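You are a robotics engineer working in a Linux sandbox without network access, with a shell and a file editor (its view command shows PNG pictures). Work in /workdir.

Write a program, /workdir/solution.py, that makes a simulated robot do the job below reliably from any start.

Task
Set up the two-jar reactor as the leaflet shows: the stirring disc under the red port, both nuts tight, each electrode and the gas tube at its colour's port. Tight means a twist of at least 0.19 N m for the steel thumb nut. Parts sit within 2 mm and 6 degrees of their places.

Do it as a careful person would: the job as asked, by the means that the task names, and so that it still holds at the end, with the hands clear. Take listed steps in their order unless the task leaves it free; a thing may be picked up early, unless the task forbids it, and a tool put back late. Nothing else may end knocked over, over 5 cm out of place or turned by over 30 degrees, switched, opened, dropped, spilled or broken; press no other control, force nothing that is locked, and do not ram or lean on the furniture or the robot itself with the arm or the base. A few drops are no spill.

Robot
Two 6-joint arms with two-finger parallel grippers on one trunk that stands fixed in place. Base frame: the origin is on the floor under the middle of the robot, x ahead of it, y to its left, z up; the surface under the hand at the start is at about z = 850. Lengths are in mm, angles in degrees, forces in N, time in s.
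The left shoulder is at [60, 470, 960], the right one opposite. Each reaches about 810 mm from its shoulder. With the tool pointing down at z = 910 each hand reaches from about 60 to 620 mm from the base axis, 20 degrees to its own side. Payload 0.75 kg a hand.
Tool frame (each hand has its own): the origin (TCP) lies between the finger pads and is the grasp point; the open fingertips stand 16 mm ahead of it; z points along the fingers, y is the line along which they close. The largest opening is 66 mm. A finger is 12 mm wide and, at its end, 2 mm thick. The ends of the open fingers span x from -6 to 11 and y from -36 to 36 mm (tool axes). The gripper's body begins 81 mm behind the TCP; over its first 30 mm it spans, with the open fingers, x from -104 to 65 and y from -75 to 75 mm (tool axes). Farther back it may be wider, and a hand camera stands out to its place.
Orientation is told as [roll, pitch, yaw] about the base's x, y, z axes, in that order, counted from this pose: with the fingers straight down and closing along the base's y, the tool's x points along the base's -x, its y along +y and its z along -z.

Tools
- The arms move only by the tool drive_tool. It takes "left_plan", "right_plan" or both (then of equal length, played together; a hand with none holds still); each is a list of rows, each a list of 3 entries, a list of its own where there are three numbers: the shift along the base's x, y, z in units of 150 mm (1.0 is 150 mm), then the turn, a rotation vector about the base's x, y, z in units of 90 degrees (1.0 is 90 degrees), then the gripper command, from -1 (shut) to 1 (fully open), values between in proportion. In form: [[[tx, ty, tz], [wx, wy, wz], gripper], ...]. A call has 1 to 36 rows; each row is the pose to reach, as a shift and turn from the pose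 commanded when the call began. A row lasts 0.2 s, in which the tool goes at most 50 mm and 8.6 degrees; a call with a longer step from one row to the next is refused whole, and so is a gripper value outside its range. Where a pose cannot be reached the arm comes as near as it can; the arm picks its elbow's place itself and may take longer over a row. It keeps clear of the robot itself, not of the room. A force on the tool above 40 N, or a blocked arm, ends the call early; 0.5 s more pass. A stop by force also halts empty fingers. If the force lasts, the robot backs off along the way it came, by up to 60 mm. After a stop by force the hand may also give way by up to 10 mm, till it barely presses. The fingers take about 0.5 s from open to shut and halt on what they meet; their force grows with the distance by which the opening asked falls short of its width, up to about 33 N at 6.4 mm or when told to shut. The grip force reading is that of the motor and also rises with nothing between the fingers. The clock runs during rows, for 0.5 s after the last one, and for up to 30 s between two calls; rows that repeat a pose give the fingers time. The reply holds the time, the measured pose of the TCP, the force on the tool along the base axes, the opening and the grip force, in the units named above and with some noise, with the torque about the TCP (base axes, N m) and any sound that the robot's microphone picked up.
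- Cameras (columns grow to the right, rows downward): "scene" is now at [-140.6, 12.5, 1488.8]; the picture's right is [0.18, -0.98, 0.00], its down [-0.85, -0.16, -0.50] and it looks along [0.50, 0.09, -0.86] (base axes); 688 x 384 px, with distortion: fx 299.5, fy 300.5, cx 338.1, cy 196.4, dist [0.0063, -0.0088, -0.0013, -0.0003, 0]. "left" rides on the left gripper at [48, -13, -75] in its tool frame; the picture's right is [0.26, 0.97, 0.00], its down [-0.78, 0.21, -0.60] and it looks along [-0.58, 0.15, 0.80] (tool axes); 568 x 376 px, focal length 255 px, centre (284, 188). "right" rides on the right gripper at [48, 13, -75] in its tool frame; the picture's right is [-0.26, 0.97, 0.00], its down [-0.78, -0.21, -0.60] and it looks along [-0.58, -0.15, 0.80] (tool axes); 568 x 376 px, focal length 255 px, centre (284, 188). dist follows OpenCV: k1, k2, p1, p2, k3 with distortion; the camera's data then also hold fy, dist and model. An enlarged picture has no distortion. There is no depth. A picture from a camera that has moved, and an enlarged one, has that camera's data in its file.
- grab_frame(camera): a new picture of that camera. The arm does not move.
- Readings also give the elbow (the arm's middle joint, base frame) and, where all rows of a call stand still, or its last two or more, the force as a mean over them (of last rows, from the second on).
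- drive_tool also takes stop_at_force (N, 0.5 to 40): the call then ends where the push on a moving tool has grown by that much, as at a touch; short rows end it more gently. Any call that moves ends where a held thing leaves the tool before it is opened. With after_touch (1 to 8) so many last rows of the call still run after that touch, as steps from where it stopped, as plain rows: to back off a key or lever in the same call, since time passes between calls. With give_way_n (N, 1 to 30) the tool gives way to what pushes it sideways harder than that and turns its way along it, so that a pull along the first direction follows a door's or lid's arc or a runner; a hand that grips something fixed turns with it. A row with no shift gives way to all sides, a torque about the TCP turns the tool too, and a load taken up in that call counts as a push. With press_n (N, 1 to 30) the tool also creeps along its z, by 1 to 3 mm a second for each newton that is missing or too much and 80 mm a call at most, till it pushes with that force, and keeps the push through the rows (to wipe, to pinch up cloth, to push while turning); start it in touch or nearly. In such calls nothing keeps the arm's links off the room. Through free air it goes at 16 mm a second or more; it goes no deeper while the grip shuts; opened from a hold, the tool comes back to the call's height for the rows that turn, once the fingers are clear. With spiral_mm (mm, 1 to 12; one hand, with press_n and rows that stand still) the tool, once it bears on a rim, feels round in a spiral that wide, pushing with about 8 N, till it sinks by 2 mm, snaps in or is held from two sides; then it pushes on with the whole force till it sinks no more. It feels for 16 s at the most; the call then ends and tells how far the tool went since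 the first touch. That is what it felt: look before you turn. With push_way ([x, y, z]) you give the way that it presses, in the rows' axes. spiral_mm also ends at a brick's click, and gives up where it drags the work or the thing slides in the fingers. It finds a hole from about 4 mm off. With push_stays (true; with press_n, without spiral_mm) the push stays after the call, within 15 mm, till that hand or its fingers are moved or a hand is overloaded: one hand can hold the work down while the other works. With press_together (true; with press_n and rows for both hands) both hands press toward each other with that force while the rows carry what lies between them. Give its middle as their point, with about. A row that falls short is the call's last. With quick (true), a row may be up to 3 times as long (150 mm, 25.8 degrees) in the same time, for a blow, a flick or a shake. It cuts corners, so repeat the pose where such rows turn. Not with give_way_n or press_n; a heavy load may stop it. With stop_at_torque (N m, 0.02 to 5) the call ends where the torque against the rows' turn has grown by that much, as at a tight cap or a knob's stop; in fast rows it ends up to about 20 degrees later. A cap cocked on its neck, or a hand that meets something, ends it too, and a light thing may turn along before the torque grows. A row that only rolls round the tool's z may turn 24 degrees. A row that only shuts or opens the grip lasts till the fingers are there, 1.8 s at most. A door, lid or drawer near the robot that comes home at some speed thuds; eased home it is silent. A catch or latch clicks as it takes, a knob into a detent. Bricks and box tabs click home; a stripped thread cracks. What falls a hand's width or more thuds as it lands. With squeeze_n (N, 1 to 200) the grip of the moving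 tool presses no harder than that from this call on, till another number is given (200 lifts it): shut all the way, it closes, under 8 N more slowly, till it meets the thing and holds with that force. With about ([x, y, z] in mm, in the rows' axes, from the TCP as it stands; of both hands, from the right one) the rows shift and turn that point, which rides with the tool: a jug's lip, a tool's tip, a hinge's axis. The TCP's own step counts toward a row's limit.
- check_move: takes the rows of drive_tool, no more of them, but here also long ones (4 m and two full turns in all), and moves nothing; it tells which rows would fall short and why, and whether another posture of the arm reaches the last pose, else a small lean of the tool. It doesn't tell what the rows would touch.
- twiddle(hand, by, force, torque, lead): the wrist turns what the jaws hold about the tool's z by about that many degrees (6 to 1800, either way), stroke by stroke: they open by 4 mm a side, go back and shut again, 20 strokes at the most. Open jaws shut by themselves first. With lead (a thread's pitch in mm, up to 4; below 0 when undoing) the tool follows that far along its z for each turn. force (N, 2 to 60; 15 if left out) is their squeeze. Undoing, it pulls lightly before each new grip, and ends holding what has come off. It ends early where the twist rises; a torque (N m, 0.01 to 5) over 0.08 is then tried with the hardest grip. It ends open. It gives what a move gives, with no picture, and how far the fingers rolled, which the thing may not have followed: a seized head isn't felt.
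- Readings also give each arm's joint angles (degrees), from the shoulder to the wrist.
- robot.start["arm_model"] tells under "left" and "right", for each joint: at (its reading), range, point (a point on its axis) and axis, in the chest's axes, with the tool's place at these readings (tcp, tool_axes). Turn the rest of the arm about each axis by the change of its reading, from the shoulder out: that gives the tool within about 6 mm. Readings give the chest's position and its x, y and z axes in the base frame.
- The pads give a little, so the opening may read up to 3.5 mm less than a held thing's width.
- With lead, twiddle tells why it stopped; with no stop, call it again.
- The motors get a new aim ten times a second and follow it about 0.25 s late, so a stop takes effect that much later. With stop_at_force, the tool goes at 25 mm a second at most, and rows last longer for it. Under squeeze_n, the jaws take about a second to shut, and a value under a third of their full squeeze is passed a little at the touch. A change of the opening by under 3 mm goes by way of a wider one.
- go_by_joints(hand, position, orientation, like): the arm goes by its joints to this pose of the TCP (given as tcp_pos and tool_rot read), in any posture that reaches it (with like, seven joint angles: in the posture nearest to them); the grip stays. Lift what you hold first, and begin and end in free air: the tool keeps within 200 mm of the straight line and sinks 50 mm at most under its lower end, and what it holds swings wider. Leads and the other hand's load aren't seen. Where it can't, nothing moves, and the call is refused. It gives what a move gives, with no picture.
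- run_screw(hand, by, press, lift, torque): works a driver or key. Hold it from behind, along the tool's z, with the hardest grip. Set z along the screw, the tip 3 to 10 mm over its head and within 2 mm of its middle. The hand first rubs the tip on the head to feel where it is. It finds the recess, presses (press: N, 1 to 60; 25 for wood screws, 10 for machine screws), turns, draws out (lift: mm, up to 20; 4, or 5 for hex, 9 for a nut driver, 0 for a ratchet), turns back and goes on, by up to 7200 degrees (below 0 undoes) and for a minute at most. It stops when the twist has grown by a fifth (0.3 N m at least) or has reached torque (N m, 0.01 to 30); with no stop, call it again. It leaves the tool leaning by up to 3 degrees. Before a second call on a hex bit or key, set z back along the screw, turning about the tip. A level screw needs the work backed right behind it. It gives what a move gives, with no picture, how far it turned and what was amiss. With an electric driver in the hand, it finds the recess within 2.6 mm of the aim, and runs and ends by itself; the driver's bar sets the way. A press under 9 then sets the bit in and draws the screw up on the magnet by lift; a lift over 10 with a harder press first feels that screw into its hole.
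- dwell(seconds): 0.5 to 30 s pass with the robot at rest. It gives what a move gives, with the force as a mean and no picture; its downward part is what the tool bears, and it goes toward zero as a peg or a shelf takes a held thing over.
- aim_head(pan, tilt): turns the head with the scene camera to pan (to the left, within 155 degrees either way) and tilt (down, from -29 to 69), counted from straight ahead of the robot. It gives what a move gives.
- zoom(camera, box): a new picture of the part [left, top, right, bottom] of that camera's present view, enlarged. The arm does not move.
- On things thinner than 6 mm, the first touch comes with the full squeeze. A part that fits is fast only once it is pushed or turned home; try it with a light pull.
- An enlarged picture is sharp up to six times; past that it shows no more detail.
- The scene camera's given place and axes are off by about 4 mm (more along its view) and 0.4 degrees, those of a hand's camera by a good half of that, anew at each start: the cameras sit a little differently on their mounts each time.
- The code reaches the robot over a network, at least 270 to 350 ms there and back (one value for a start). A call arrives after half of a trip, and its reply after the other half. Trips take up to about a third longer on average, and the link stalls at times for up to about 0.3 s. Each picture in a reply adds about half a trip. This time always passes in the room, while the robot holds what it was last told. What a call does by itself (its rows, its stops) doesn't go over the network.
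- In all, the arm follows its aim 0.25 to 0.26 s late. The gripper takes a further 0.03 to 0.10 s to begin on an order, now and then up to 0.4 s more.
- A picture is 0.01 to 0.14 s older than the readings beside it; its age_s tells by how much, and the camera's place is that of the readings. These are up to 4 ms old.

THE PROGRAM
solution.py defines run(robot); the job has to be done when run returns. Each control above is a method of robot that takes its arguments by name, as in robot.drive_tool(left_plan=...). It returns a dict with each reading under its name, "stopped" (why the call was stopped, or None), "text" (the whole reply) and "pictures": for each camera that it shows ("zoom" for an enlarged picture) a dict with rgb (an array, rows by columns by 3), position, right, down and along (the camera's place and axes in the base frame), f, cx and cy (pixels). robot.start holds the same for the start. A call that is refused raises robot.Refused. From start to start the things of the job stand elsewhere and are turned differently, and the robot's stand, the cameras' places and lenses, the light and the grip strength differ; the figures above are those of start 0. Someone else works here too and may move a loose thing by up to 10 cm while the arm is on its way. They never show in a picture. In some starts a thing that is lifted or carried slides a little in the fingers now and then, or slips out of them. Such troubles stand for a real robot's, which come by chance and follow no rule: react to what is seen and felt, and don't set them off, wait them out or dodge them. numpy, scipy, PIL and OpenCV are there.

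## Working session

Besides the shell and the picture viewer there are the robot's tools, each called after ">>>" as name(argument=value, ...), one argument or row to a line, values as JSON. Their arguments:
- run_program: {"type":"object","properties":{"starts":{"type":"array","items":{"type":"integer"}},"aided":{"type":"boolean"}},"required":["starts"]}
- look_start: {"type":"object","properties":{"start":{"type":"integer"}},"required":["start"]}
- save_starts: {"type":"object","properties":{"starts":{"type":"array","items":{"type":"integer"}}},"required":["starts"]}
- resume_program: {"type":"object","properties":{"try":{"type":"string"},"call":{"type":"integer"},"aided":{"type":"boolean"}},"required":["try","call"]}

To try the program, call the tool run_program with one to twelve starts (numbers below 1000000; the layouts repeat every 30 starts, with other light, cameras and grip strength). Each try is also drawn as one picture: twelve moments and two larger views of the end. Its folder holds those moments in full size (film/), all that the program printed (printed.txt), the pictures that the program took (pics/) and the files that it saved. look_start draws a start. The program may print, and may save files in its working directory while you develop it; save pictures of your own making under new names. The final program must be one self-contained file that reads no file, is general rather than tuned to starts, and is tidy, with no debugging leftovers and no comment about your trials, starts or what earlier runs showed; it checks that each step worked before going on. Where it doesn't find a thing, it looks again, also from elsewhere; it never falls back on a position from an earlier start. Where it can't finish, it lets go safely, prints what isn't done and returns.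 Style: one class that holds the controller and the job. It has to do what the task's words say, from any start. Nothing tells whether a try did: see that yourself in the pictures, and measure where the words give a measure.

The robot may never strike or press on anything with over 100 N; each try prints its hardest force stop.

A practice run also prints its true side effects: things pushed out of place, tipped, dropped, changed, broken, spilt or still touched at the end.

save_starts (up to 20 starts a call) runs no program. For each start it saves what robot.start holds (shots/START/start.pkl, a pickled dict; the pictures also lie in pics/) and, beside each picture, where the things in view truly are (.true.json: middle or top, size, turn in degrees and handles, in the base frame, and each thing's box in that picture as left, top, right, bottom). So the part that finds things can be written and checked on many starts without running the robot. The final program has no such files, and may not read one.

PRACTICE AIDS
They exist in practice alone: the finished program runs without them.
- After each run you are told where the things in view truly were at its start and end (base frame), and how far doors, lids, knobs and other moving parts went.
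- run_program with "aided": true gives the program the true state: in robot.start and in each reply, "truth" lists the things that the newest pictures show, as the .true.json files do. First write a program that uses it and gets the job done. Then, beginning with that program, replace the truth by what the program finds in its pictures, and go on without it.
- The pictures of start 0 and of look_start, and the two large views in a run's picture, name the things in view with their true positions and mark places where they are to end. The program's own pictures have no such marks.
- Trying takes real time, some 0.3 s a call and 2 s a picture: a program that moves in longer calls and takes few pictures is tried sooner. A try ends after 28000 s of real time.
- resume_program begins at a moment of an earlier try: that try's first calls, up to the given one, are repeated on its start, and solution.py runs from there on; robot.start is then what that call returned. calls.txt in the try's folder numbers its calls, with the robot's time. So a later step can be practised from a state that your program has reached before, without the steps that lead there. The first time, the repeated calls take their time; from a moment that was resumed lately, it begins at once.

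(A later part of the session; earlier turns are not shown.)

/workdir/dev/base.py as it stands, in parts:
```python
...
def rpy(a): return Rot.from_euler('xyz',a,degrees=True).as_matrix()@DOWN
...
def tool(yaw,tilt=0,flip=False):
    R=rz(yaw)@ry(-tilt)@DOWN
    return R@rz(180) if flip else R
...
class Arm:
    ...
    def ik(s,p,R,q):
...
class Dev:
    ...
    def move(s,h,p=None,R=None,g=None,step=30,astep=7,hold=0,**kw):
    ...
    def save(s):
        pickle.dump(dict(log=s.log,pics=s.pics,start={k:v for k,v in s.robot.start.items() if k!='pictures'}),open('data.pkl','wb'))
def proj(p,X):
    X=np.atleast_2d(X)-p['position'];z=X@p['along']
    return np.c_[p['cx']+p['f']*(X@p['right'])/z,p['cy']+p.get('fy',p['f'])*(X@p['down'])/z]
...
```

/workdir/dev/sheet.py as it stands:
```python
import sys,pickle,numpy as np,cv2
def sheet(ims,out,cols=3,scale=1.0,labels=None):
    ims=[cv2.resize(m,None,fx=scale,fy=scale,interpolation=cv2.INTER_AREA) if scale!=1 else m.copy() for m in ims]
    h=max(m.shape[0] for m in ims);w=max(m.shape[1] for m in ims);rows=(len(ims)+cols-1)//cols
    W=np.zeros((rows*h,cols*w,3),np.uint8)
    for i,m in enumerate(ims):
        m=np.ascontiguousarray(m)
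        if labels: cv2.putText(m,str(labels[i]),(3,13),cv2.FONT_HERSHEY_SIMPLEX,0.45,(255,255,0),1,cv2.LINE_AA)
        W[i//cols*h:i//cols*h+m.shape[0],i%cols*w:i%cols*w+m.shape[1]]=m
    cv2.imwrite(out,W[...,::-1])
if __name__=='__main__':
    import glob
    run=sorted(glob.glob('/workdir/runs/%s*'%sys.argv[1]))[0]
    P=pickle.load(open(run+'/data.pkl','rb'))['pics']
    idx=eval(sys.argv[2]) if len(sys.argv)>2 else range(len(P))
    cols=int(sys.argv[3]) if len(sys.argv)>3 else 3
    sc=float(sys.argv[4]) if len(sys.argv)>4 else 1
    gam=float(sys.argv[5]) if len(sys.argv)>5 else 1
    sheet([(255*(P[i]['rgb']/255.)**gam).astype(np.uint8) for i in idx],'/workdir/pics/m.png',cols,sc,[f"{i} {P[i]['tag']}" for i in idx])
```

View /workdir/pics/m.png

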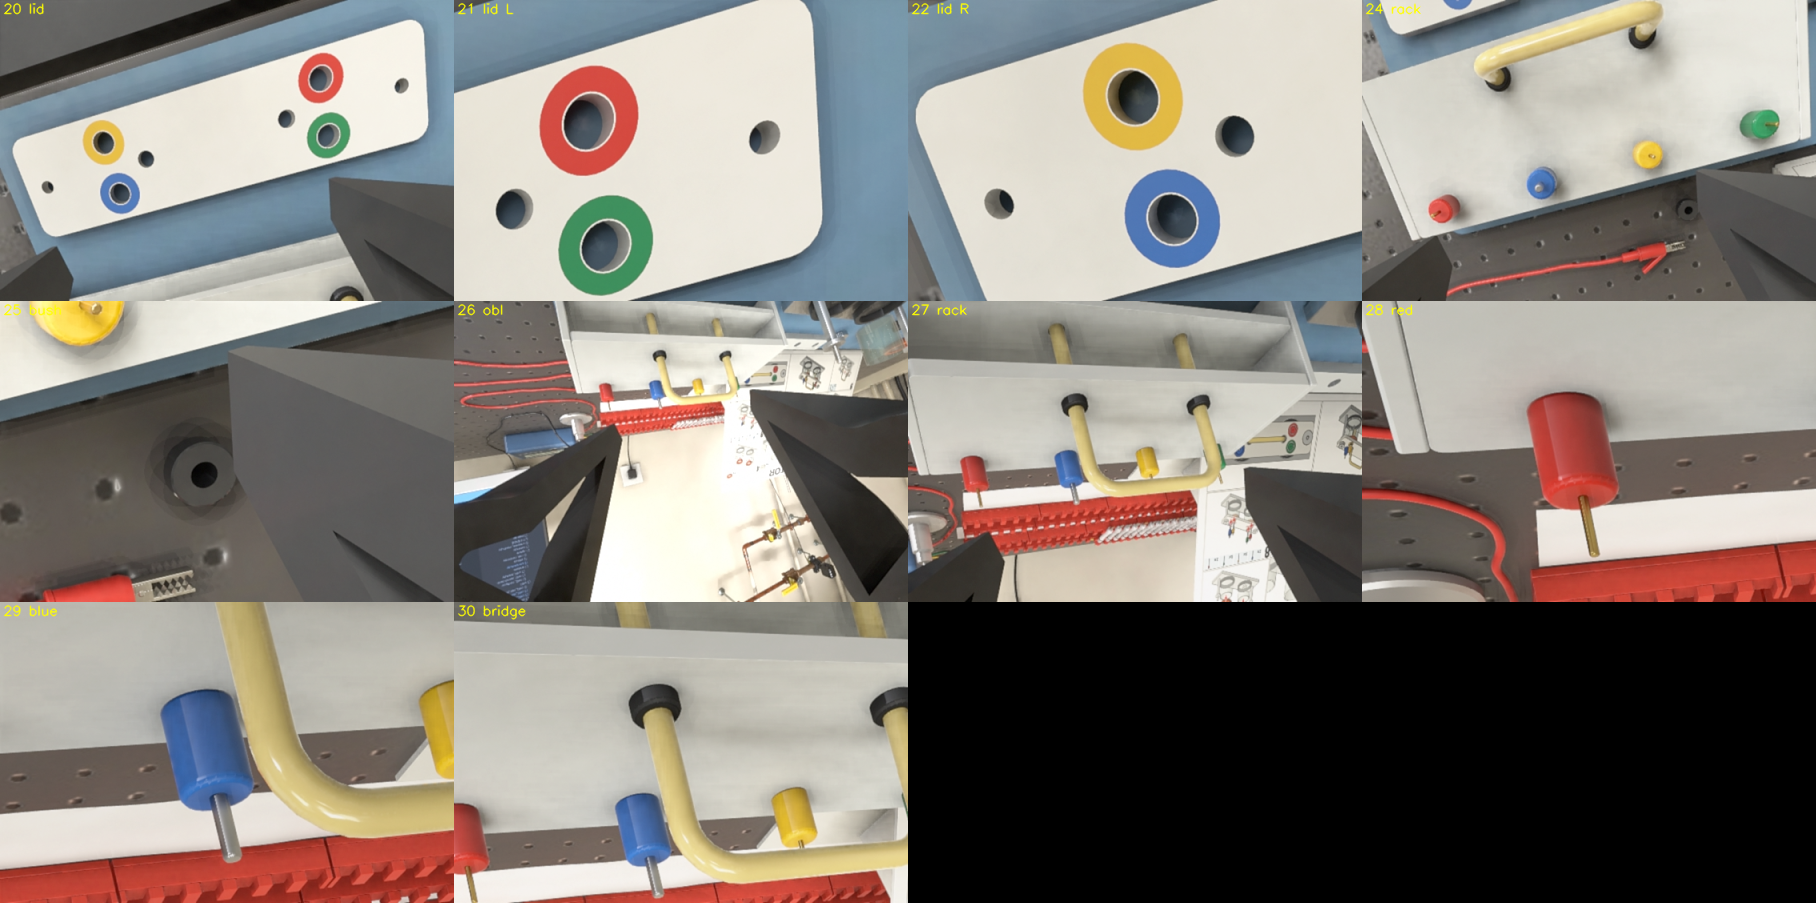

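```bash
cd /workdir; cat > solution.py <<'E'
import sys,os,time
sys.path.insert(0,'/workdir/dev')
from base import *
def run(robot):
    d=Dev(robot);t0=time.time()
    d.move('right',[230,-350,1120],tool(0))
    L='left'
    for P,R in (([270,90,1010],tool(-20)),([300,-60,1040],tool(-60,35))):
        P=np.array(P,float)
        d.move(L,P+[0,0,50],R)
        d.move(L,P,R)
        d.move(L,hold=5)
        for ax in range(3):
            e=np.eye(3)[ax]
            for k in [1,2,3,4,5,6,8,7,6,5,4,3,2,1,0,-2,-4,-6,0]:
                d.move(L,P+k*e)
    print(time.time()-t0)
    d.save()
E
```

```text
(no output)
```

>>> run_program(
  starts=[0],
  aided=true,
)

```text
start 0: the program ran to its end; ended at 135 s after 121 calls; force stops 0; side effects: none; picture: runs/005_start0/film.png
truly, at the start (base frame, mm): cell jar middle [257.0, 287.0, 891.0], turned -3.0 degrees; sealing collar middle [342.0, 473.0, 857.0], turned 102.0 degrees; cell jar middle [341.0, 171.0, 891.0], turned 94.0 degrees; sealing collar middle [386.0, 379.0, 863.0], turned -17.0 degrees; stirring disc middle [323.0, 330.0, 861.0], turned 68.0 degrees; cell lid middle [243.0, -255.0, 861.0], turned -90.0 degrees; bushing middle [329.0, 226.0, 865.0], turned 105.0 degrees; bushing middle [214.0, 59.0, 865.0], turned 155.0 degrees; working electrode middle [380.0, -345.0, 912.0], turned -90.0 degrees; reference electrode middle [380.0, -165.0, 912.0], turned -90.0 degrees; counter electrode middle [380.0, -225.0, 912.0], turned -90.0 degrees; gas tube middle [380.0, -285.0, 915.0], turned -90.0 degrees; salt bridge middle [322.0, -255.0, 930.0], turned -90.0 degrees; steel thumb nut middle [368.0, 107.0, 862.0], turned 74.0 degrees; steel thumb nut middle [387.0, -117.0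, 862.0], turned -25.0 degrees; set-up board middle [305.0, 10.0, 891.0], turned -90.0 degrees
truly, at the end (base frame, mm): cell jar middle [257.0, 287.0, 891.0], turned -3.0 degrees; sealing collar middle [342.0, 473.0, 857.0], turned 102.0 degrees; cell jar middle [341.0, 171.0, 891.0], turned 94.0 degrees; sealing collar middle [386.0, 379.0, 863.0], turned -17.0 degrees; stirring disc middle [323.0, 330.0, 861.0], turned 68.0 degrees; cell lid middle [243.0, -255.0, 861.0], turned -90.0 degrees; bushing middle [329.0, 226.0, 865.0], turned 105.0 degrees; bushing middle [214.0, 59.0, 865.0], turned 155.0 degrees; working electrode middle [380.0, -345.0, 912.0], turned -90.0 degrees; reference electrode middle [380.0, -165.0, 912.0], turned -90.0 degrees; counter electrode middle [380.0, -225.0, 912.0], turned -90.0 degrees; gas tube middle [380.0, -285.0, 915.0], turned -90.0 degrees; salt bridge middle [322.0, -255.0, 930.0], turned -90.0 degrees; steel thumb nut middle [368.0, 107.0, 862.0], turned 74.0 degrees; steel thumb nut middle [387.0, -117.0, 862.0], turned -25.0 degrees; set-up board middle [305.0, 10.0, 891.0], turned -90.0 degrees
161.987961769104
```

```bash
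cd /workdir; cat > dev/a1.py <<'E'
import sys,glob;sys.path.insert(0,'/workdir/dev')
from base import *
np.set_printoptions(precision=2,suppress=True,linewidth=200,floatmode='fixed')
D=pickle.load(open(glob.glob('runs/005*')[0]+'/data.pkl','rb'))
A=Arm(D['start']['arm_model']['left'])
for i,l in enumerate(D['log'][1:62]):
    r=l['r'];q=np.array(r['left_joint angles'])[J];p=np.array(r['left_tcp_pos']);R=rpy(r['left_tool_rot'])
    qc,_=A.ik(l['p'],l['R'],q);qm,_=A.ik(p,R,q)
    print(l['p'],p-l['p'],qm-qc,(q-qm) if i%8==0 else '',np.array(r['left_wrist_force']))
E
python3 dev/a1.py
```

```text
[ 270.00   90.00 1060.00] [-0.20  3.40  0.20] [-0.31 -0.33  0.44  0.25  0.33  0.01] [-0.05 -0.01  0.07  0.01 -0.03 -0.04] [-2.40  3.50 -1.00]
[ 270.00   90.00 1010.00] [-0.40  0.30  4.60] [-0.08 -0.30 -0.45  0.23  0.55  0.01]  [0.80 0.30 1.80]
[ 270.00   90.00 1010.00] [-0.20  0.20  3.60] [-0.13 -0.29 -0.26  0.30  0.29 -0.05]  [ 0.00 -0.50  1.70]
[ 271.00   90.00 1010.00] [-1.20  0.20  3.40] [ 0.02 -0.34 -0.15  0.23  0.30  0.10]  [-0.50 -0.30  0.30]
[ 272.00   90.00 1010.00] [-2.20  0.20  3.20] [ 0.14 -0.44  0.02  0.23  0.22  0.02]  [0.20 0.20 0.50]
[ 273.00   90.00 1010.00] [-3.10  0.30  3.10] [ 0.23 -0.54  0.19  0.23  0.15  0.12]  [-0.50  0.60  0.70]
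[ 274.00   90.00 1010.00] [-3.40  0.30  1.40] [ 0.24 -0.39  0.31  0.28  0.11  0.12]  [-0.70  2.30 -1.10]
[ 275.00   90.00 1010.00] [-2.80  1.00  1.00] [ 0.16 -0.41  0.40  0.21  0.09  0.05]  [-2.40  2.90 -1.70]
[ 276.00   90.00 1010.00] [-3.20  1.30  0.90] [ 0.19 -0.50  0.55  0.21  0.03  0.07] [ 0.03 -0.02  0.03  0.06 -0.03 -0.01] [-1.10  1.90 -0.40]
[ 278.00   90.00 1010.00] [-3.00  1.10  0.30] [ 0.18 -0.44  0.58  0.21 -0.06  0.06]  [-2.50  3.20 -1.30]
[ 277.00   90.00 1010.00] [-2.00  1.10  0.40] [ 0.06 -0.34  0.42  0.21  0.01 -0.05]  [-0.60  1.90 -1.20]
[ 276.00   90.00 1010.00] [-0.90  1.00  0.50] [-0.06 -0.21  0.21  0.21  0.09 -0.17]  [-0.70  2.40 -1.40]
[ 275.00   90.00 1010.00] [0.10 1.00 0.50] [-0.17 -0.11  0.07  0.21  0.13 -0.29]  [ 1.10 -0.20  1.30]
[ 274.00   90.00 1010.00] [1.00 1.00 0.30] [-0.27 -0.02 -0.03  0.21  0.14 -0.39]  [ 1.20 -1.10  1.00]
[ 273.00   90.00 1010.00] [ 0.90  1.00 -0.50] [-0.29  0.14 -0.10  0.26  0.27 -0.41]  [ 2.00 -2.10  0.60]
[ 272.00   90.00 1010.00] [ 0.90  0.90 -0.70] [-0.28  0.16 -0.09  0.26  0.24 -0.40]  [ 1.20 -1.40  1.10]
[ 271.00   90.00 1010.00] [ 0.60  1.20 -2.70] [-0.26  0.30  0.08  0.24  0.20 -0.28] [ 0.00 -0.03 -0.01  0.03 -0.08 -0.03] [ 0.60 -2.40  1.20]
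[ 270.00   90.00 1010.00] [ 0.50  0.60 -3.00] [-0.21  0.40 -0.01  0.24  0.19 -0.23]  [ 1.10 -2.10  0.30]
[ 268.00   90.00 1010.00] [ 0.70  0.90 -4.30] [-0.25  0.49  0.11  0.23  0.12 -0.27]  [ 2.60 -3.70  0.90]
[ 266.00   90.00 1010.00] [ 0.80  0.10 -4.80] [-0.21  0.65 -0.02  0.24  0.09 -0.23]  [ 2.10 -3.80  1.10]
[ 264.00   90.00 1010.00] [ 1.20  0.10 -5.50] [-0.25  0.80 -0.10  0.23  0.16 -0.28]  [ 2.30 -3.90  0.70]
[ 270.00   90.00 1010.00] [-1.80  1.50 -5.30] [ 0.01  0.26  0.64  0.22 -0.04 -0.01]  [-1.20  1.70 -0.90]
[ 270.00   91.00 1010.00] [-1.70  0.40 -5.00] [0.07 0.46 0.30 0.22 0.11 0.05]  [-0.90  1.40 -2.90]
[ 270.00   92.00 1010.00] [-1.20 -0.10 -4.80] [ 0.04  0.59  0.07  0.22  0.21 -0.08]  [ 1.70 -2.80  0.10]
[ 270.00   93.00 1010.00] [-1.40 -0.70 -5.30] [ 0.11  0.69  0.02  0.22  0.15 -0.02] [ 0.02  0.01 -0.06  0.05  0.05  0.09] [ 2.00 -3.40  1.40]
[ 270.00   94.00 1010.00] [-0.80 -1.10 -5.30] [ 0.06  0.82 -0.16  0.22  0.21 -0.06]  [ 1.20 -4.10  0.50]
[ 270.00   95.00 1010.00] [-1.00 -1.60 -5.60] [ 0.12  0.99 -0.35  0.21  0.37  0.00]  [ 2.70 -3.70  0.60]
[ 270.00   96.00 1010.00] [-0.50 -1.10 -5.60] [-0.01  0.81 -0.08  0.29  0.08 -0.14]  [ 2.40 -4.70  0.20]
[ 270.00   98.00 1010.00] [-0.50 -1.20 -5.50] [ 0.00  0.82 -0.12  0.29  0.10 -0.13]  [ 1.60 -4.10  1.40]
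[ 270.00   97.00 1010.00] [-0.50 -0.10 -5.50] [-0.07  0.63  0.15  0.29  0.02 -0.20]  [ 1.50 -4.00  0.00]
[ 270.00   96.00 1010.00] [-0.50  0.90 -5.40] [-0.11  0.40  0.46  0.23 -0.14 -0.23]  [ 0.50 -0.10 -0.40]
[ 270.00   95.00 1010.00] [-0.40  1.90 -5.20] [-0.18  0.24  0.66  0.23 -0.17 -0.31]  [-0.30 -0.10 -0.50]
[ 270.00   94.00 1010.00] [-0.40  2.80 -5.00] [-0.24  0.07  0.86  0.23 -0.20 -0.37] [ 0.03  0.00  0.06  0.04 -0.02 -0.00] [-1.20  1.70 -1.60]
[ 270.00   93.00 1010.00] [ 0.10  2.60 -3.30] [-0.30 -0.17  0.88  0.26 -0.40 -0.43]  [-0.20  1.70 -1.90]
[ 270.00   92.00 1010.00] [ 0.10  2.50 -2.00] [-0.30 -0.28  0.78  0.27 -0.34 -0.32]  [-1.10  3.20 -2.00]
[ 270.00   91.00 1010.00] [ 0.00  3.40 -1.60] [-0.35 -0.45  0.96  0.27 -0.35 -0.37]  [-1.40  1.90 -1.40]
[ 270.00   90.00 1010.00] [0.10 3.00 0.30] [-0.34 -0.60  0.82  0.29 -0.33 -0.36]  [-1.40  1.90 -0.90]
[ 270.00   88.00 1010.00] [0.00 4.20 1.00] [-0.40 -0.84  1.03  0.29 -0.31 -0.43]  [-1.70  1.80 -0.90]
[ 270.00   86.00 1010.00] [0.10 3.10 0.10] [-0.34 -0.63  0.89  0.29 -0.39 -0.37]  [-2.00  2.80 -1.70]
[ 270.00   84.00 1010.00] [0.30 3.40 0.40] [-0.38 -0.67  0.90  0.29 -0.35 -0.40]  [-2.00  4.30 -1.30]
[ 270.00   90.00 1010.00] [-0.90 -0.50 -3.90] [-0.01  0.43  0.12  0.32 -0.03 -0.14] [ 0.04 -0.06  0.11 -0.05  0.00  0.01] [ 1.10 -3.10  1.00]
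[ 270.00   90.00 1011.00] [-0.90 -0.30 -5.20] [-0.02  0.42  0.39  0.32 -0.29 -0.15]  [ 0.30 -1.40  0.40]
[ 270.00   90.00 1012.00] [-1.10  0.00 -6.00] [ 0.02  0.40  0.57  0.24 -0.38 -0.11]  [-0.20 -1.70 -1.40]
[ 270.00   90.00 1013.00] [-1.10  0.20 -6.90] [ 0.00  0.38  0.77  0.24 -0.57 -0.12]  [ 0.60 -1.10 -0.60]
[ 270.00   90.00 1014.00] [-1.50  1.10 -7.60] [-0.03  0.34  0.96  0.30 -0.50 -0.06]  [ 0.30  0.30 -1.10]
[ 270.00   90.00 1015.00] [-1.60  1.20 -6.90] [-0.03  0.30  0.89  0.30 -0.39 -0.06]  [-0.80  0.60 -1.70]
[ 270.00   90.00 1016.00] [-1.40  1.00 -6.90] [-0.04  0.35  0.82  0.30 -0.37 -0.06]  [-0.40  0.90 -2.10]
[ 270.00   90.00 1018.00] [-1.40  0.80 -7.10] [-0.03  0.38  0.81  0.30 -0.39 -0.05]  [-0.20 -0.10 -1.80]
[ 270.00   90.00 1017.00] [-1.30  0.70 -5.60] [-0.03  0.39  0.51  0.30 -0.10 -0.05] [-0.04 -0.01  0.11 -0.03 -0.03 -0.07] [-0.30 -0.10 -0.80]
[ 270.00   90.00 1016.00] [-1.20  0.70 -4.60] [-0.04  0.39  0.32  0.30  0.09 -0.07]  [ 0.60 -1.50 -1.00]
[ 270.00   90.00 1015.00] [-1.00  0.30 -3.60] [-0.02  0.31  0.24  0.24  0.03 -0.03]  [ 1.20 -2.70  0.70]
[ 270.00   90.00 1014.00] [-0.80  0.20 -2.40] [-0.07  0.29  0.05  0.32  0.19 -0.09]  [ 1.20 -1.10  0.90]
[ 270.00   90.00 1013.00] [-0.60 -0.30 -2.40] [-0.03  0.24  0.11  0.26 -0.05 -0.05]  [ 1.20 -2.50  0.70]
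[ 270.00   90.00 1012.00] [-0.60 -0.20 -1.50] [-0.04  0.21 -0.02  0.26  0.11 -0.06]  [ 1.10 -2.70  0.90]
[ 270.00   90.00 1011.00] [-0.30 -0.30 -1.20] [-0.10  0.21 -0.07  0.34  0.10 -0.13]  [ 1.50 -1.90  0.90]
[ 270.00   90.00 1010.00] [-0.60 -0.10 -1.10] [-0.08  0.14  0.00  0.34  0.09 -0.11]  [ 2.20 -1.90  0.90]
[ 270.00   90.00 1008.00] [-0.50 -0.10 -1.70] [-0.06  0.11  0.16  0.27 -0.11 -0.09] [-0.01  0.03  0.03 -0.01  0.05 -0.04] [ 0.60 -3.20  1.30]
[ 270.00   90.00 1006.00] [-0.30 -0.40  0.10] [-0.07  0.05 -0.10  0.28  0.06 -0.10]  [-0.30 -1.20  0.50]
[ 270.00   90.00 1004.00] [-0.70  0.00  0.00] [-0.08 -0.00  0.00  0.35  0.09 -0.11]  [ 1.80 -2.10  0.60]
[ 270.00   90.00 1010.00] [-1.50  1.80 -5.20] [-0.08  0.09  0.86  0.31 -0.30 -0.11]  [-0.60  0.20 -1.00]
[ 300.00  -60.00 1090.00] [-0.10  3.60 -4.10] [-0.41 -0.16  0.63  0.91  0.53 -0.21]  [-2.10  3.40 -2.30]
```

```bash
cd /workdir
cat > dev/vis.py <<'E'
import numpy as np, cv2
from types import SimpleNamespace as NS
from scipy.spatial.transform import Rotation as Rot
def rv(v): return Rot.from_rotvec(v).as_matrix()
def unit(v): return v/np.linalg.norm(v,axis=-1,keepdims=True)
def tube(r,z0,z1,bore=0,x=0,y=0,**k): return NS(kind='tube',a=np.array([x,y,z0],float),b=np.array([x,y,z1],float),r=r,bore=bore,**k)
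def rod(a,b,r): return NS(kind='rod',a=np.array(a,float),b=np.array(b,float),r=r,bore=0)
def ring(r,z,x=0,y=0): return NS(kind='ring',a=np.array([x,y,z],float),r=r)
def box(lo,hi,cut=0): return NS(kind='box',a=np.array(lo,float),b=np.array(hi,float),cut=cut)
def outline(solids,eye,n=24):
    P=[];T=[];ID=[]
    def circle(c,r,u,v,i):
        m=int(n*np.sqrt(r/5));t=np.arange(m)[:,None]*2*np.pi/m
        P.append(c+r*(np.cos(t)*u+np.sin(t)*v));T.append(np.cos(t)*v-np.sin(t)*u);ID.append(np.full(m,i))
    def line(a,b,i,cut=0):
        L=np.linalg.norm(b-a)
        if L<2*cut+1: return
        m=int(max(2,n/8*np.sqrt(L)));t=cut/L+(1-2*cut/L)*(np.arange(m)[:,None]+.5)/m
        P.append(a+t*(b-a));T.append(np.tile((b-a)/L,(m,1)));ID.append(np.full(m,i))
    for i,s in enumerate(solids):
        if s.kind=='ring': circle(s.a,s.r,*np.eye(3)[:2],i)
        elif s.kind=='box':
            for k in range(3):
                for c1 in (s.a,s.b):
                    for c2 in (s.a,s.b):
                        a=np.zeros(3);a[(k+1)%3]=c1[(k+1)%3];a[(k+2)%3]=c2[(k+2)%3];b=a.copy();a[k]=s.a[k];b[k]=s.b[k]
                        line(a,b,i,s.cut)
        else:
            w=unit(s.b-s.a);d=eye-s.a;d=d-(d@w)*w;D=np.linalg.norm(d);u=d/D;v=np.cross(w,u)
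            if s.kind=='tube':
                for c in (s.a,s.b):
                    for r in (s.r,s.bore):
                        if r: circle(c,r,*np.eye(3)[:2],i)
            if D>s.r:
                c=s.r/D
                for sg in(-1,1):
                    o=s.r*(c*u+sg*np.sqrt(1-c*c)*v);line(s.a+o,s.b+o,i)
    return np.vstack(P),np.vstack(T),np.concatenate(ID)
def blocked(solids,eye,P,slack=.4):
    d=P-eye;L=np.linalg.norm(d,axis=1);d=d/L[:,None];d=np.where(np.abs(d)<1e-9,1e-9,d);hit=np.zeros(len(P),bool)
    for s in solids:
        if s.kind=='ring':continue
        if s.kind=='box':
            t0=(s.a-eye)/d;t1=(s.b-eye)/d
            lo=np.minimum(t0,t1).max(1);hi=np.minimum(np.maximum(t0,t1).min(1),L)
            hit|=hi-np.maximum(lo,0)>slack
        else:
            H=np.linalg.norm(s.b-s.a);w=(s.b-s.a)/H;e=eye-s.a;ez=e@w;dz=d@w+1e-12;e=e-ez*w;dd=d-dz[:,None]*w
            lo=np.maximum(np.minimum(-ez/dz,(H-ez)/dz),0);hi=np.minimum(np.maximum(-ez/dz,(H-ez)/dz),L)
            A=(dd*dd).sum(1)+1e-12;B=dd@e
            def inside(r):
                h=np.sqrt(np.maximum(B*B-A*(e@e-r*r),0))
                return np.maximum(np.minimum((-B+h)/A,hi)-np.maximum((-B-h)/A,lo),0)
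            hit|=inside(s.r-.05)-(inside(s.bore+.05) if s.bore else 0)>slack
    return hit
def view(pic):
    v=NS(p=np.array(pic['position']),R=Rot.from_matrix(np.c_[pic['right'],pic['down'],pic['along']]).as_matrix(),f=pic['f'],c=np.array([pic['cx'],pic['cy']]),rgb=pic['rgb'],maps={})
    return v
def edge_map(v,blur):
    if blur not in v.maps:
        g=cv2.GaussianBlur(np.sqrt(v.rgb.astype(np.float32)+8),(0,0),blur)
        gx=cv2.Scharr(g,cv2.CV_32F,1,0)/32;gy=cv2.Scharr(g,cv2.CV_32F,0,1)/32
        C=(gx*gx-gy*gy).sum(2);S=2*(gx*gy).sum(2);M=np.hypot(C,S)
        v.maps[blur]=np.dstack([C,S])/(6*np.median(M)+1e-4/blur**2)
    return v.maps[blur]
def project(v,X):
    Y=(X-v.p)@v.R
    return v.c+v.f*Y[...,:2]/np.maximum(Y[...,2:],1)
def normals(v,X,T):
    uv=project(v,X);t=unit(project(v,X+.01*T)-uv+1e-12);return uv,np.c_[-t[:,1],t[:,0]]
def peaks(v,uv,n,reach,blur):
    k=np.arange(-reach,reach+.1,.5);pts=(uv[:,None]+k[None,:,None]*n[:,None]).astype(np.float32)
    m=cv2.remap(edge_map(v,blur),pts[...,0],pts[...,1],cv2.INTER_CUBIC)
    g=m[...,0]*(n[:,:1]**2-n[:,1:]**2)+m[...,1]*2*n[:,:1]*n[:,1:]
    mag=np.hypot(m[...,0],m[...,1]);a,b,c=g[:,:-2],g[:,1:-1],g[:,2:]
    ok=(b>a)&(b>=c)&(b>.75*mag[:,1:-1])
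    off=k[1:-1]+.25*(a-c)/np.minimum(a-2*b+c,-1e-9)
    s=np.sqrt(np.maximum(b,0))
    return np.where(ok,off,1e3),np.where(ok,s*s/(s*s+1.5)*(1+.15*np.log1p(s)),0)
def draw(v,X,col=(255,0,255),img=None):
    img=v.rgb.copy() if img is None else img
    for u in project(v,X):
        if np.abs(u).max()<3000: cv2.circle(img,(int(u[0]*16),int(u[1]*16)),12,col,-1,cv2.LINE_AA,4)
    return img
def shift_search(v,uv,n,reach,blur):
    m=edge_map(v,blur);m=m/(np.hypot(m[...,0],m[...,1])+2)[...,None]
    m=np.pad(m,((reach,reach),(reach,reach),(0,0)));sc=np.zeros((2*reach+1,)*2,np.float32)
    for (x,y),(a,b) in zip(np.round(uv).astype(int),n):
        w=m[y:y+2*reach+1,x:x+2*reach+1];sc+=w[...,0]*(a*a-b*b)+w[...,1]*(2*a*b)
    y,x=np.unravel_index(sc.argmax(),sc.shape);return sc.max()/len(uv),np.array([x-reach,y-reach])
def in_view(v,uv,m=3): return (uv[:,0]>m)&(uv[:,1]>m)&(uv[:,0]<v.rgb.shape[1]-m)&(uv[:,1]<v.rgb.shape[0]-m)
E
cat > dev/shape.py <<'E'
import sys,glob,pickle;sys.path.insert(0,'/workdir/dev')
from vis import *
from sheet import sheet
from scipy.optimize import least_squares
np.set_printoptions(precision=2,suppress=True,linewidth=200)
def load(n): return pickle.load(open(glob.glob(f'/workdir/runs/{n}*')[0]+'/data.pkl','rb'))
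def place(v,v0,x,piv):
    R=rv(x[3:]);v.R=R@v0[1];v.p=piv+R@(v0[0]-piv)+x[:3]
def coarse(vs,solids,org,reach=60,blur=1.5,rolls=range(-6,7,2),scales=(.94,.97,1,1.03,1.06)):
    v=vs[0];X,T,_=outline(solids,v.p-org);X=X[k:=~blocked(solids,v.p-org,X)]+org;T=T[k];best=(-1,)
    p0,R0=v.p.copy(),v.R.copy();c=X.mean(0);ray=unit(c-p0)
    for a in rolls:
        for s in scales:
            v.R=rv(ray*np.radians(a))@R0;v.p=c+(p0-c)*s;uv,n=normals(v,X,T);k=in_view(v,uv)
            sc,d=shift_search(v,uv[k],n[k],reach,blur)
            if sc>best[0]:
                u=project(v,c)+d;r2=unit(v.R@np.r_[(u-v.c)/v.f,1]);best=(sc,v.p.copy(),rv(np.cross(r2,ray))@v.R)
    for w in vs: w.p,w.R=best[1].copy(),best[2].copy()
    return best[0]
def bundle(groups,build,par,free,org,sched=((10,2),(6,1.5),(4,1),(2.5,1),(1.5,.8),(1.5,.8)),rot_sig=.1):
    """groups: lists of views sharing a camera pose"""
    for reach,blur in sched:
        base=[(g[0].p.copy(),g[0].R.copy()) for g in groups];obs=[];S=build(NS(**par))
        for gi,g in enumerate(groups):
            X,T,_=outline(S,g[0].p-org);vis=~blocked(S,g[0].p-org,X);X=X+org
            for v in g:
                uv,n=normals(v,X,T);k=np.where(vis&in_view(v,uv))[0]
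                if not len(k):continue
                off,w=peaks(v,uv[k],n[k],reach+1,blur);sc=w*np.exp(-.5*(off/reach*1.5)**2);j=sc.argmax(1);i=np.arange(len(k));ok=sc[i,j]>.15
                obs.append((gi,v,k[ok],(uv[k]+off[i,j][:,None]*n[k])[ok],n[k][ok],len(k)))
        counts=[[len(o) for o in [outline([s],b[0]-org)[0] for s in S]] for b in base]
        def res(x):
            p=dict(par);p.update(zip(free,x[:len(free)]));S2=build(NS(**p));out=[];Xs=[]
            for gi,g in enumerate(groups):
                for v in g: place(v,base[gi],x[len(free)+6*gi:][:6],org)
                Xs.append(np.vstack([np.resize(outline([s],g[0].p-org)[0],(c,3)) for s,c in zip(S2,counts[gi])])+org)
            for gi,v,k,uv,n,_ in obs: out.append(((project(v,Xs[gi][k])-uv)*n).sum(1))
            out.append((x[:len(free)]-[par[k] for k in free])*.3)
            out.append((x[len(free):].reshape(-1,6)*[.02,.02,.02,1/rot_sig,1/rot_sig,1/rot_sig]).ravel())
            return np.concatenate(out)
        x0=np.r_[[par[k] for k in free],np.zeros(6*len(groups))]
        r=least_squares(res,x0,loss='cauchy',f_scale=reach/4,x_scale=np.r_[np.ones(len(free)),[1,1,1,.01,.01,.01]*len(groups)],max_nfev=12)
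        e=res(r.x);par.update(zip(free,r.x[:len(free)]))
    print('rms',np.median(np.abs(e)),[(len(o[2]),o[5]) for o in obs]);print({k:round(float(par[k]),2) for k in free})
def overlay(v,S,org):
    X,T,_=outline(S,v.p-org);return draw(v,X[~blocked(S,v.p-org,X)]+org)
E
cat > dev/m_stand.py <<'E'
from shape import *
P=load('004')['pics']
def stand(p):
    S=[box([-37.5,-110,0],[37.5,110,p.h],1)]
    for s in(-1,1):
        S+=[tube(p.wo,p.h,p.wz,p.wi,0,s*p.wy),tube(p.pr,p.h,p.f0,0,0,s*p.py),tube(p.fr,p.f0,p.f1,0,0,s*p.py),tube(p.sr,p.f1,p.top,0,0,s*p.py)]
    return S
par=dict(h=10,wo=35,wi=29,wz=22,wy=50,pr=6,py=98,f0=82,f1=88,fr=12.5,sr=3,top=113)
org=np.array([285,10,856.])
G=[[view(P[i]) for i in g] for g in([1,2],[4,5,7])]
for g in G: print(coarse(g,stand(NS(**par)),org))
bundle(G,stand,par,[],org,sched=((10,2),(6,1.5)))
bundle(G,stand,par,list(par),org,sched=((10,2),(10,2),(6,1.5),(4,1),(2.5,1),(1.5,.8)))
for g,i in zip(G,(1,4)):
    v=view(P[i]);print(g[0].p-v.p,np.degrees(Rot.from_matrix(g[0].R@v.R.T).as_rotvec()))
sheet([overlay(v,stand(NS(**par)),org) for g in G for v in g],'/workdir/pics/m.png',3)
E
cd dev; time python3 m_stand.py
```

```text
0.4636772
0.34055248
rms 1.5198705094994014 [(682, 806), (333, 378), (664, 919), (182, 237), (393, 429)]
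{}
rms 0.6092198186053608 [(535, 802), (304, 374), (528, 918), (138, 233), (330, 431)]
{'h': 10.1, 'wo': 34.49, 'wi': 29.09, 'wz': 22.24, 'wy': 50.61, 'pr': 5.07, 'py': 97.81, 'f0': 82.09, 'f1': 88.02, 'fr': 11.88, 'sr': 2.62, 'top': 112.94}
[-2.58 -6.08  3.36] [0.57 0.54 2.96]
[-7.36  2.87  6.85] [-1.32  3.21  3.09]
real	0m21.742s
user	0m24.273s
sys	0m0.516s
```

View /workdir/pics/m.png

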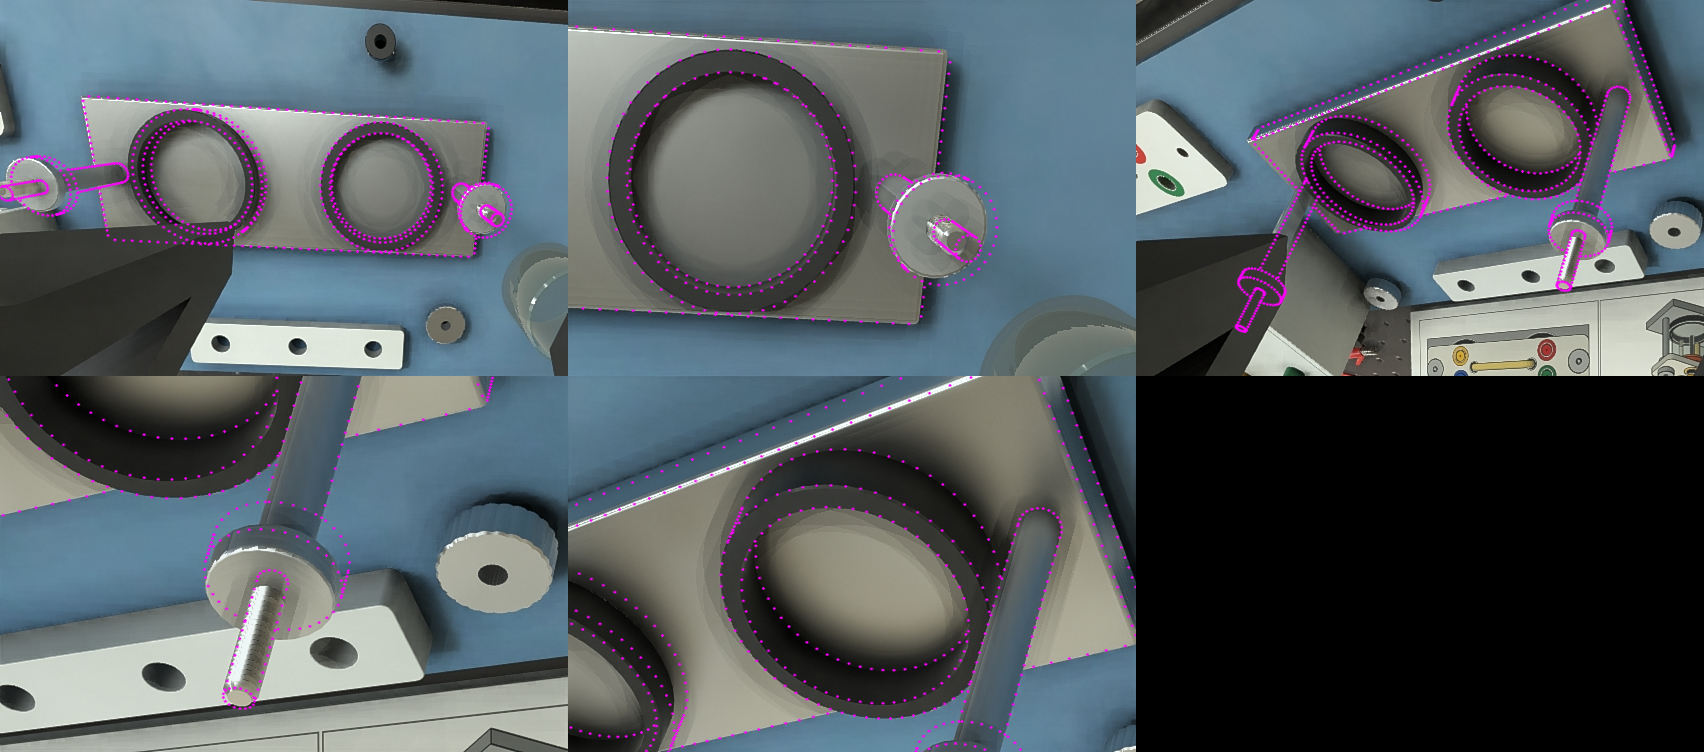

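```bash
cd /workdir/dev; cat > m_lid.py <<'E'
from shape import *
P=load('004')['pics']
def lid(p):
    S=[box([-28,-110,0],[28,110,10],7)]
    for s in(-1,1):
        S+=[ring(p.sr,10,0,s*p.sy),ring(p.br,10,0,s*p.by)]
        for t in(-1,1):
            b=(s,t)==(-1,1)
            S+=[ring(p.cr2 if b else p.cr,10,t*p.px,s*p.py),ring(p.hr2 if b else p.hr,10,t*p.px,s*p.py)]
    return S
par=dict(sr=3.6,sy=96,br=4.3,by=39,cr=11.5,hr=6,px=13,py=58,cr2=11.5,hr2=6)
org=np.array([243,-255,856.])
G=[[view(P[i]) for i in g] for g in([20,21,22],)]
for g in G: print(coarse(g,lid(NS(**par)),org))
bundle([G[0][:1]],lid,par,list(par),org,sched=((10,2),(10,2),(6,1.5),(4,1),(2.5,1),(1.5,.8)))
for v in G[0][1:]: v.p,v.R=G[0][0].p,G[0][0].R
bundle(G,lid,par,list(par),org,sched=((6,1.5),(4,1),(2.5,1),(1.5,.8)))
ims=[overlay(v,lid(NS(**par)),org) for g in G for v in g]
py=par['sy']
def stand(p):
    S=[box([-37.5,-110,0],[37.5,110,p.h],1)]
    for s in(-1,1):
        S+=[tube(p.wo,p.h,p.wz,p.wi,0,s*p.wy),tube(p.pr,p.h,p.f0,0,0,s*p.py),tube(p.fr,p.f0,p.f1,0,0,s*p.py),tube(p.sr,p.f1,p.top,0,0,s*p.py)]
    return S
par=dict(h=10,wo=35,wi=29,wz=22,wy=52,pr=5,py=py,f0=84,f1=90,fr=12,sr=3,top=113)
org=np.array([285,10,856.])
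G=[[view(P[i]) for i in g] for g in([1,2],[4,5,7])]
for g in G: print(coarse(g,stand(NS(**par)),org))
bundle(G,stand,par,[],org,sched=((10,2),(6,1.5)))
bundle(G,stand,par,list(par),org,sched=((14,2),(10,2),(10,2),(6,1.5),(4,1),(2.5,1),(1.5,.8)))
sheet(ims[1:2]+[overlay(v,stand(NS(**par)),org) for g in G for v in g],'/workdir/pics/m.png',3)
E
time python3 m_lid.py
```

```text
0.894245
rms 0.09210725780045106 [(453, 453)]
{'sr': 3.33, 'sy': 97.89, 'br': 4.31, 'by': 38.99, 'cr': 11.23, 'hr': 5.48, 'px': 13.97, 'py': 58.92, 'cr2': 11.24, 'hr2': 5.38}
rms 0.21766449217132347 [(460, 460), (208, 208), (213, 213)]
{'sr': 3.47, 'sy': 97.96, 'br': 4.44, 'by': 39.04, 'cr': 11.34, 'hr': 5.68, 'px': 13.98, 'py': 59.0, 'cr2': 11.35, 'hr2': 5.67}
0.48349494
0.38635957
rms 1.1099637191439833 [(713, 806), (340, 381), (724, 912), (193, 235), (390, 408)]
{}
rms 0.6019272611564439 [(599, 803), (304, 378), (643, 909), (153, 234), (304, 407)]
{'h': 10.03, 'wo': 34.45, 'wi': 28.97, 'wz': 22.07, 'wy': 52.1, 'pr': 4.96, 'py': 97.99, 'f0': 84.06, 'f1': 89.87, 'fr': 11.59, 'sr': 2.89, 'top': 112.99}
real	0m32.484s
user	0m33.769s
sys	0m0.456s
```

View /workdir/pics/m.png

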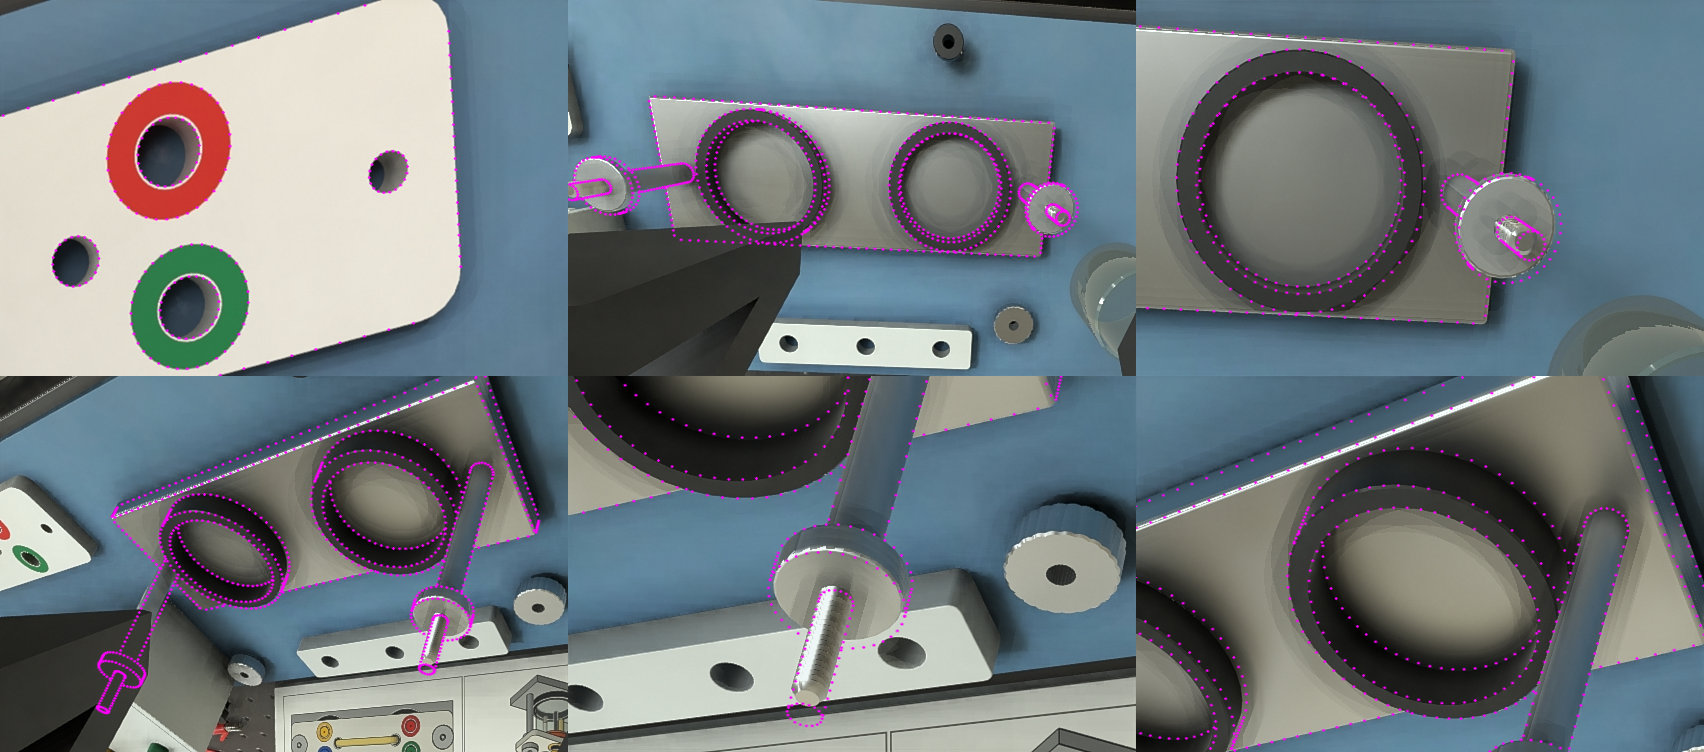

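```bash
cd /workdir/dev; python3 - <<'E'
s=open('vis.py').read()
s=s.replace("def outline(solids,eye,n=24):\n    P=[];T=[];ID=[]","def outline(solids,eye,n=24,M=None):\n    P=[];T=[];ID=[]\n    def cnt(m):\n        if M is None: return m\n        if len(M)<=len(P): M.append(m)\n        return M[len(P)]")
s=s.replace("m=int(n*np.sqrt(r/5));","m=cnt(int(n*np.sqrt(abs(r)/5)));").replace("m=int(max(2,n/8*np.sqrt(L)));","m=cnt(int(max(2,n/8*np.sqrt(L))));").replace("if L<2*cut+1: return","if cut and L<2*cut+1: return")
s=s.replace("if D>s.r:\n                c=s.r/D","if D>s.r or M is not None:\n                c=min(s.r/D,.999)")
open('vis.py','w').write(s)
s=open('shape.py').read()
s=s.replace("obs=[];S=build","obs=[];M=[];S=build").replace("X,T,_=outline(S,g[0].p-org);vis","X,T,_=outline(S,g[0].p-org,M=M);vis")
s=s.replace("        counts=[[len(o) for o in [outline([s],b[0]-org)[0] for s in S]] for b in base]\n","")
s=s.replace("np.vstack([np.resize(outline([s],g[0].p-org)[0],(c,3)) for s,c in zip(S2,counts[gi])])+org","outline(S2,g[0].p-org,M=M)[0]+org").replace("max_nfev=12","max_nfev=8")
open('shape.py','w').write(s)
E
sed -i 's/f0=84,f1=90/f0=81,f1=87/' m_lid.py; time python3 m_lid.py
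```

```text
0.894245
rms 0.09179627701890296 [(453, 453)]
{'sr': 3.33, 'sy': 97.89, 'br': 4.31, 'by': 38.99, 'cr': 11.23, 'hr': 5.48, 'px': 13.97, 'py': 58.92, 'cr2': 11.24, 'hr2': 5.38}
rms 0.18036692728748385 [(458, 458), (207, 207), (212, 212)]
{'sr': 3.46, 'sy': 97.98, 'br': 4.45, 'by': 39.04, 'cr': 11.34, 'hr': 5.71, 'px': 13.98, 'py': 59.01, 'cr2': 11.36, 'hr2': 5.71}
0.48819688
0.3737487
rms 1.198451822627524 [(699, 814), (350, 387), (706, 916), (173, 236), (388, 421)]
{}
rms 0.3262577922200319 [(663, 796), (332, 381), (689, 901), (192, 229), (371, 404)]
{'h': 12.13, 'wo': 34.05, 'wi': 28.89, 'wz': 23.97, 'wy': 52.3, 'pr': 4.99, 'py': 98.49, 'f0': 85.79, 'f1': 90.53, 'fr': 10.99, 'sr': 2.77, 'top': 113.04}
real	0m36.644s
user	0m39.762s
sys	0m0.419s
```

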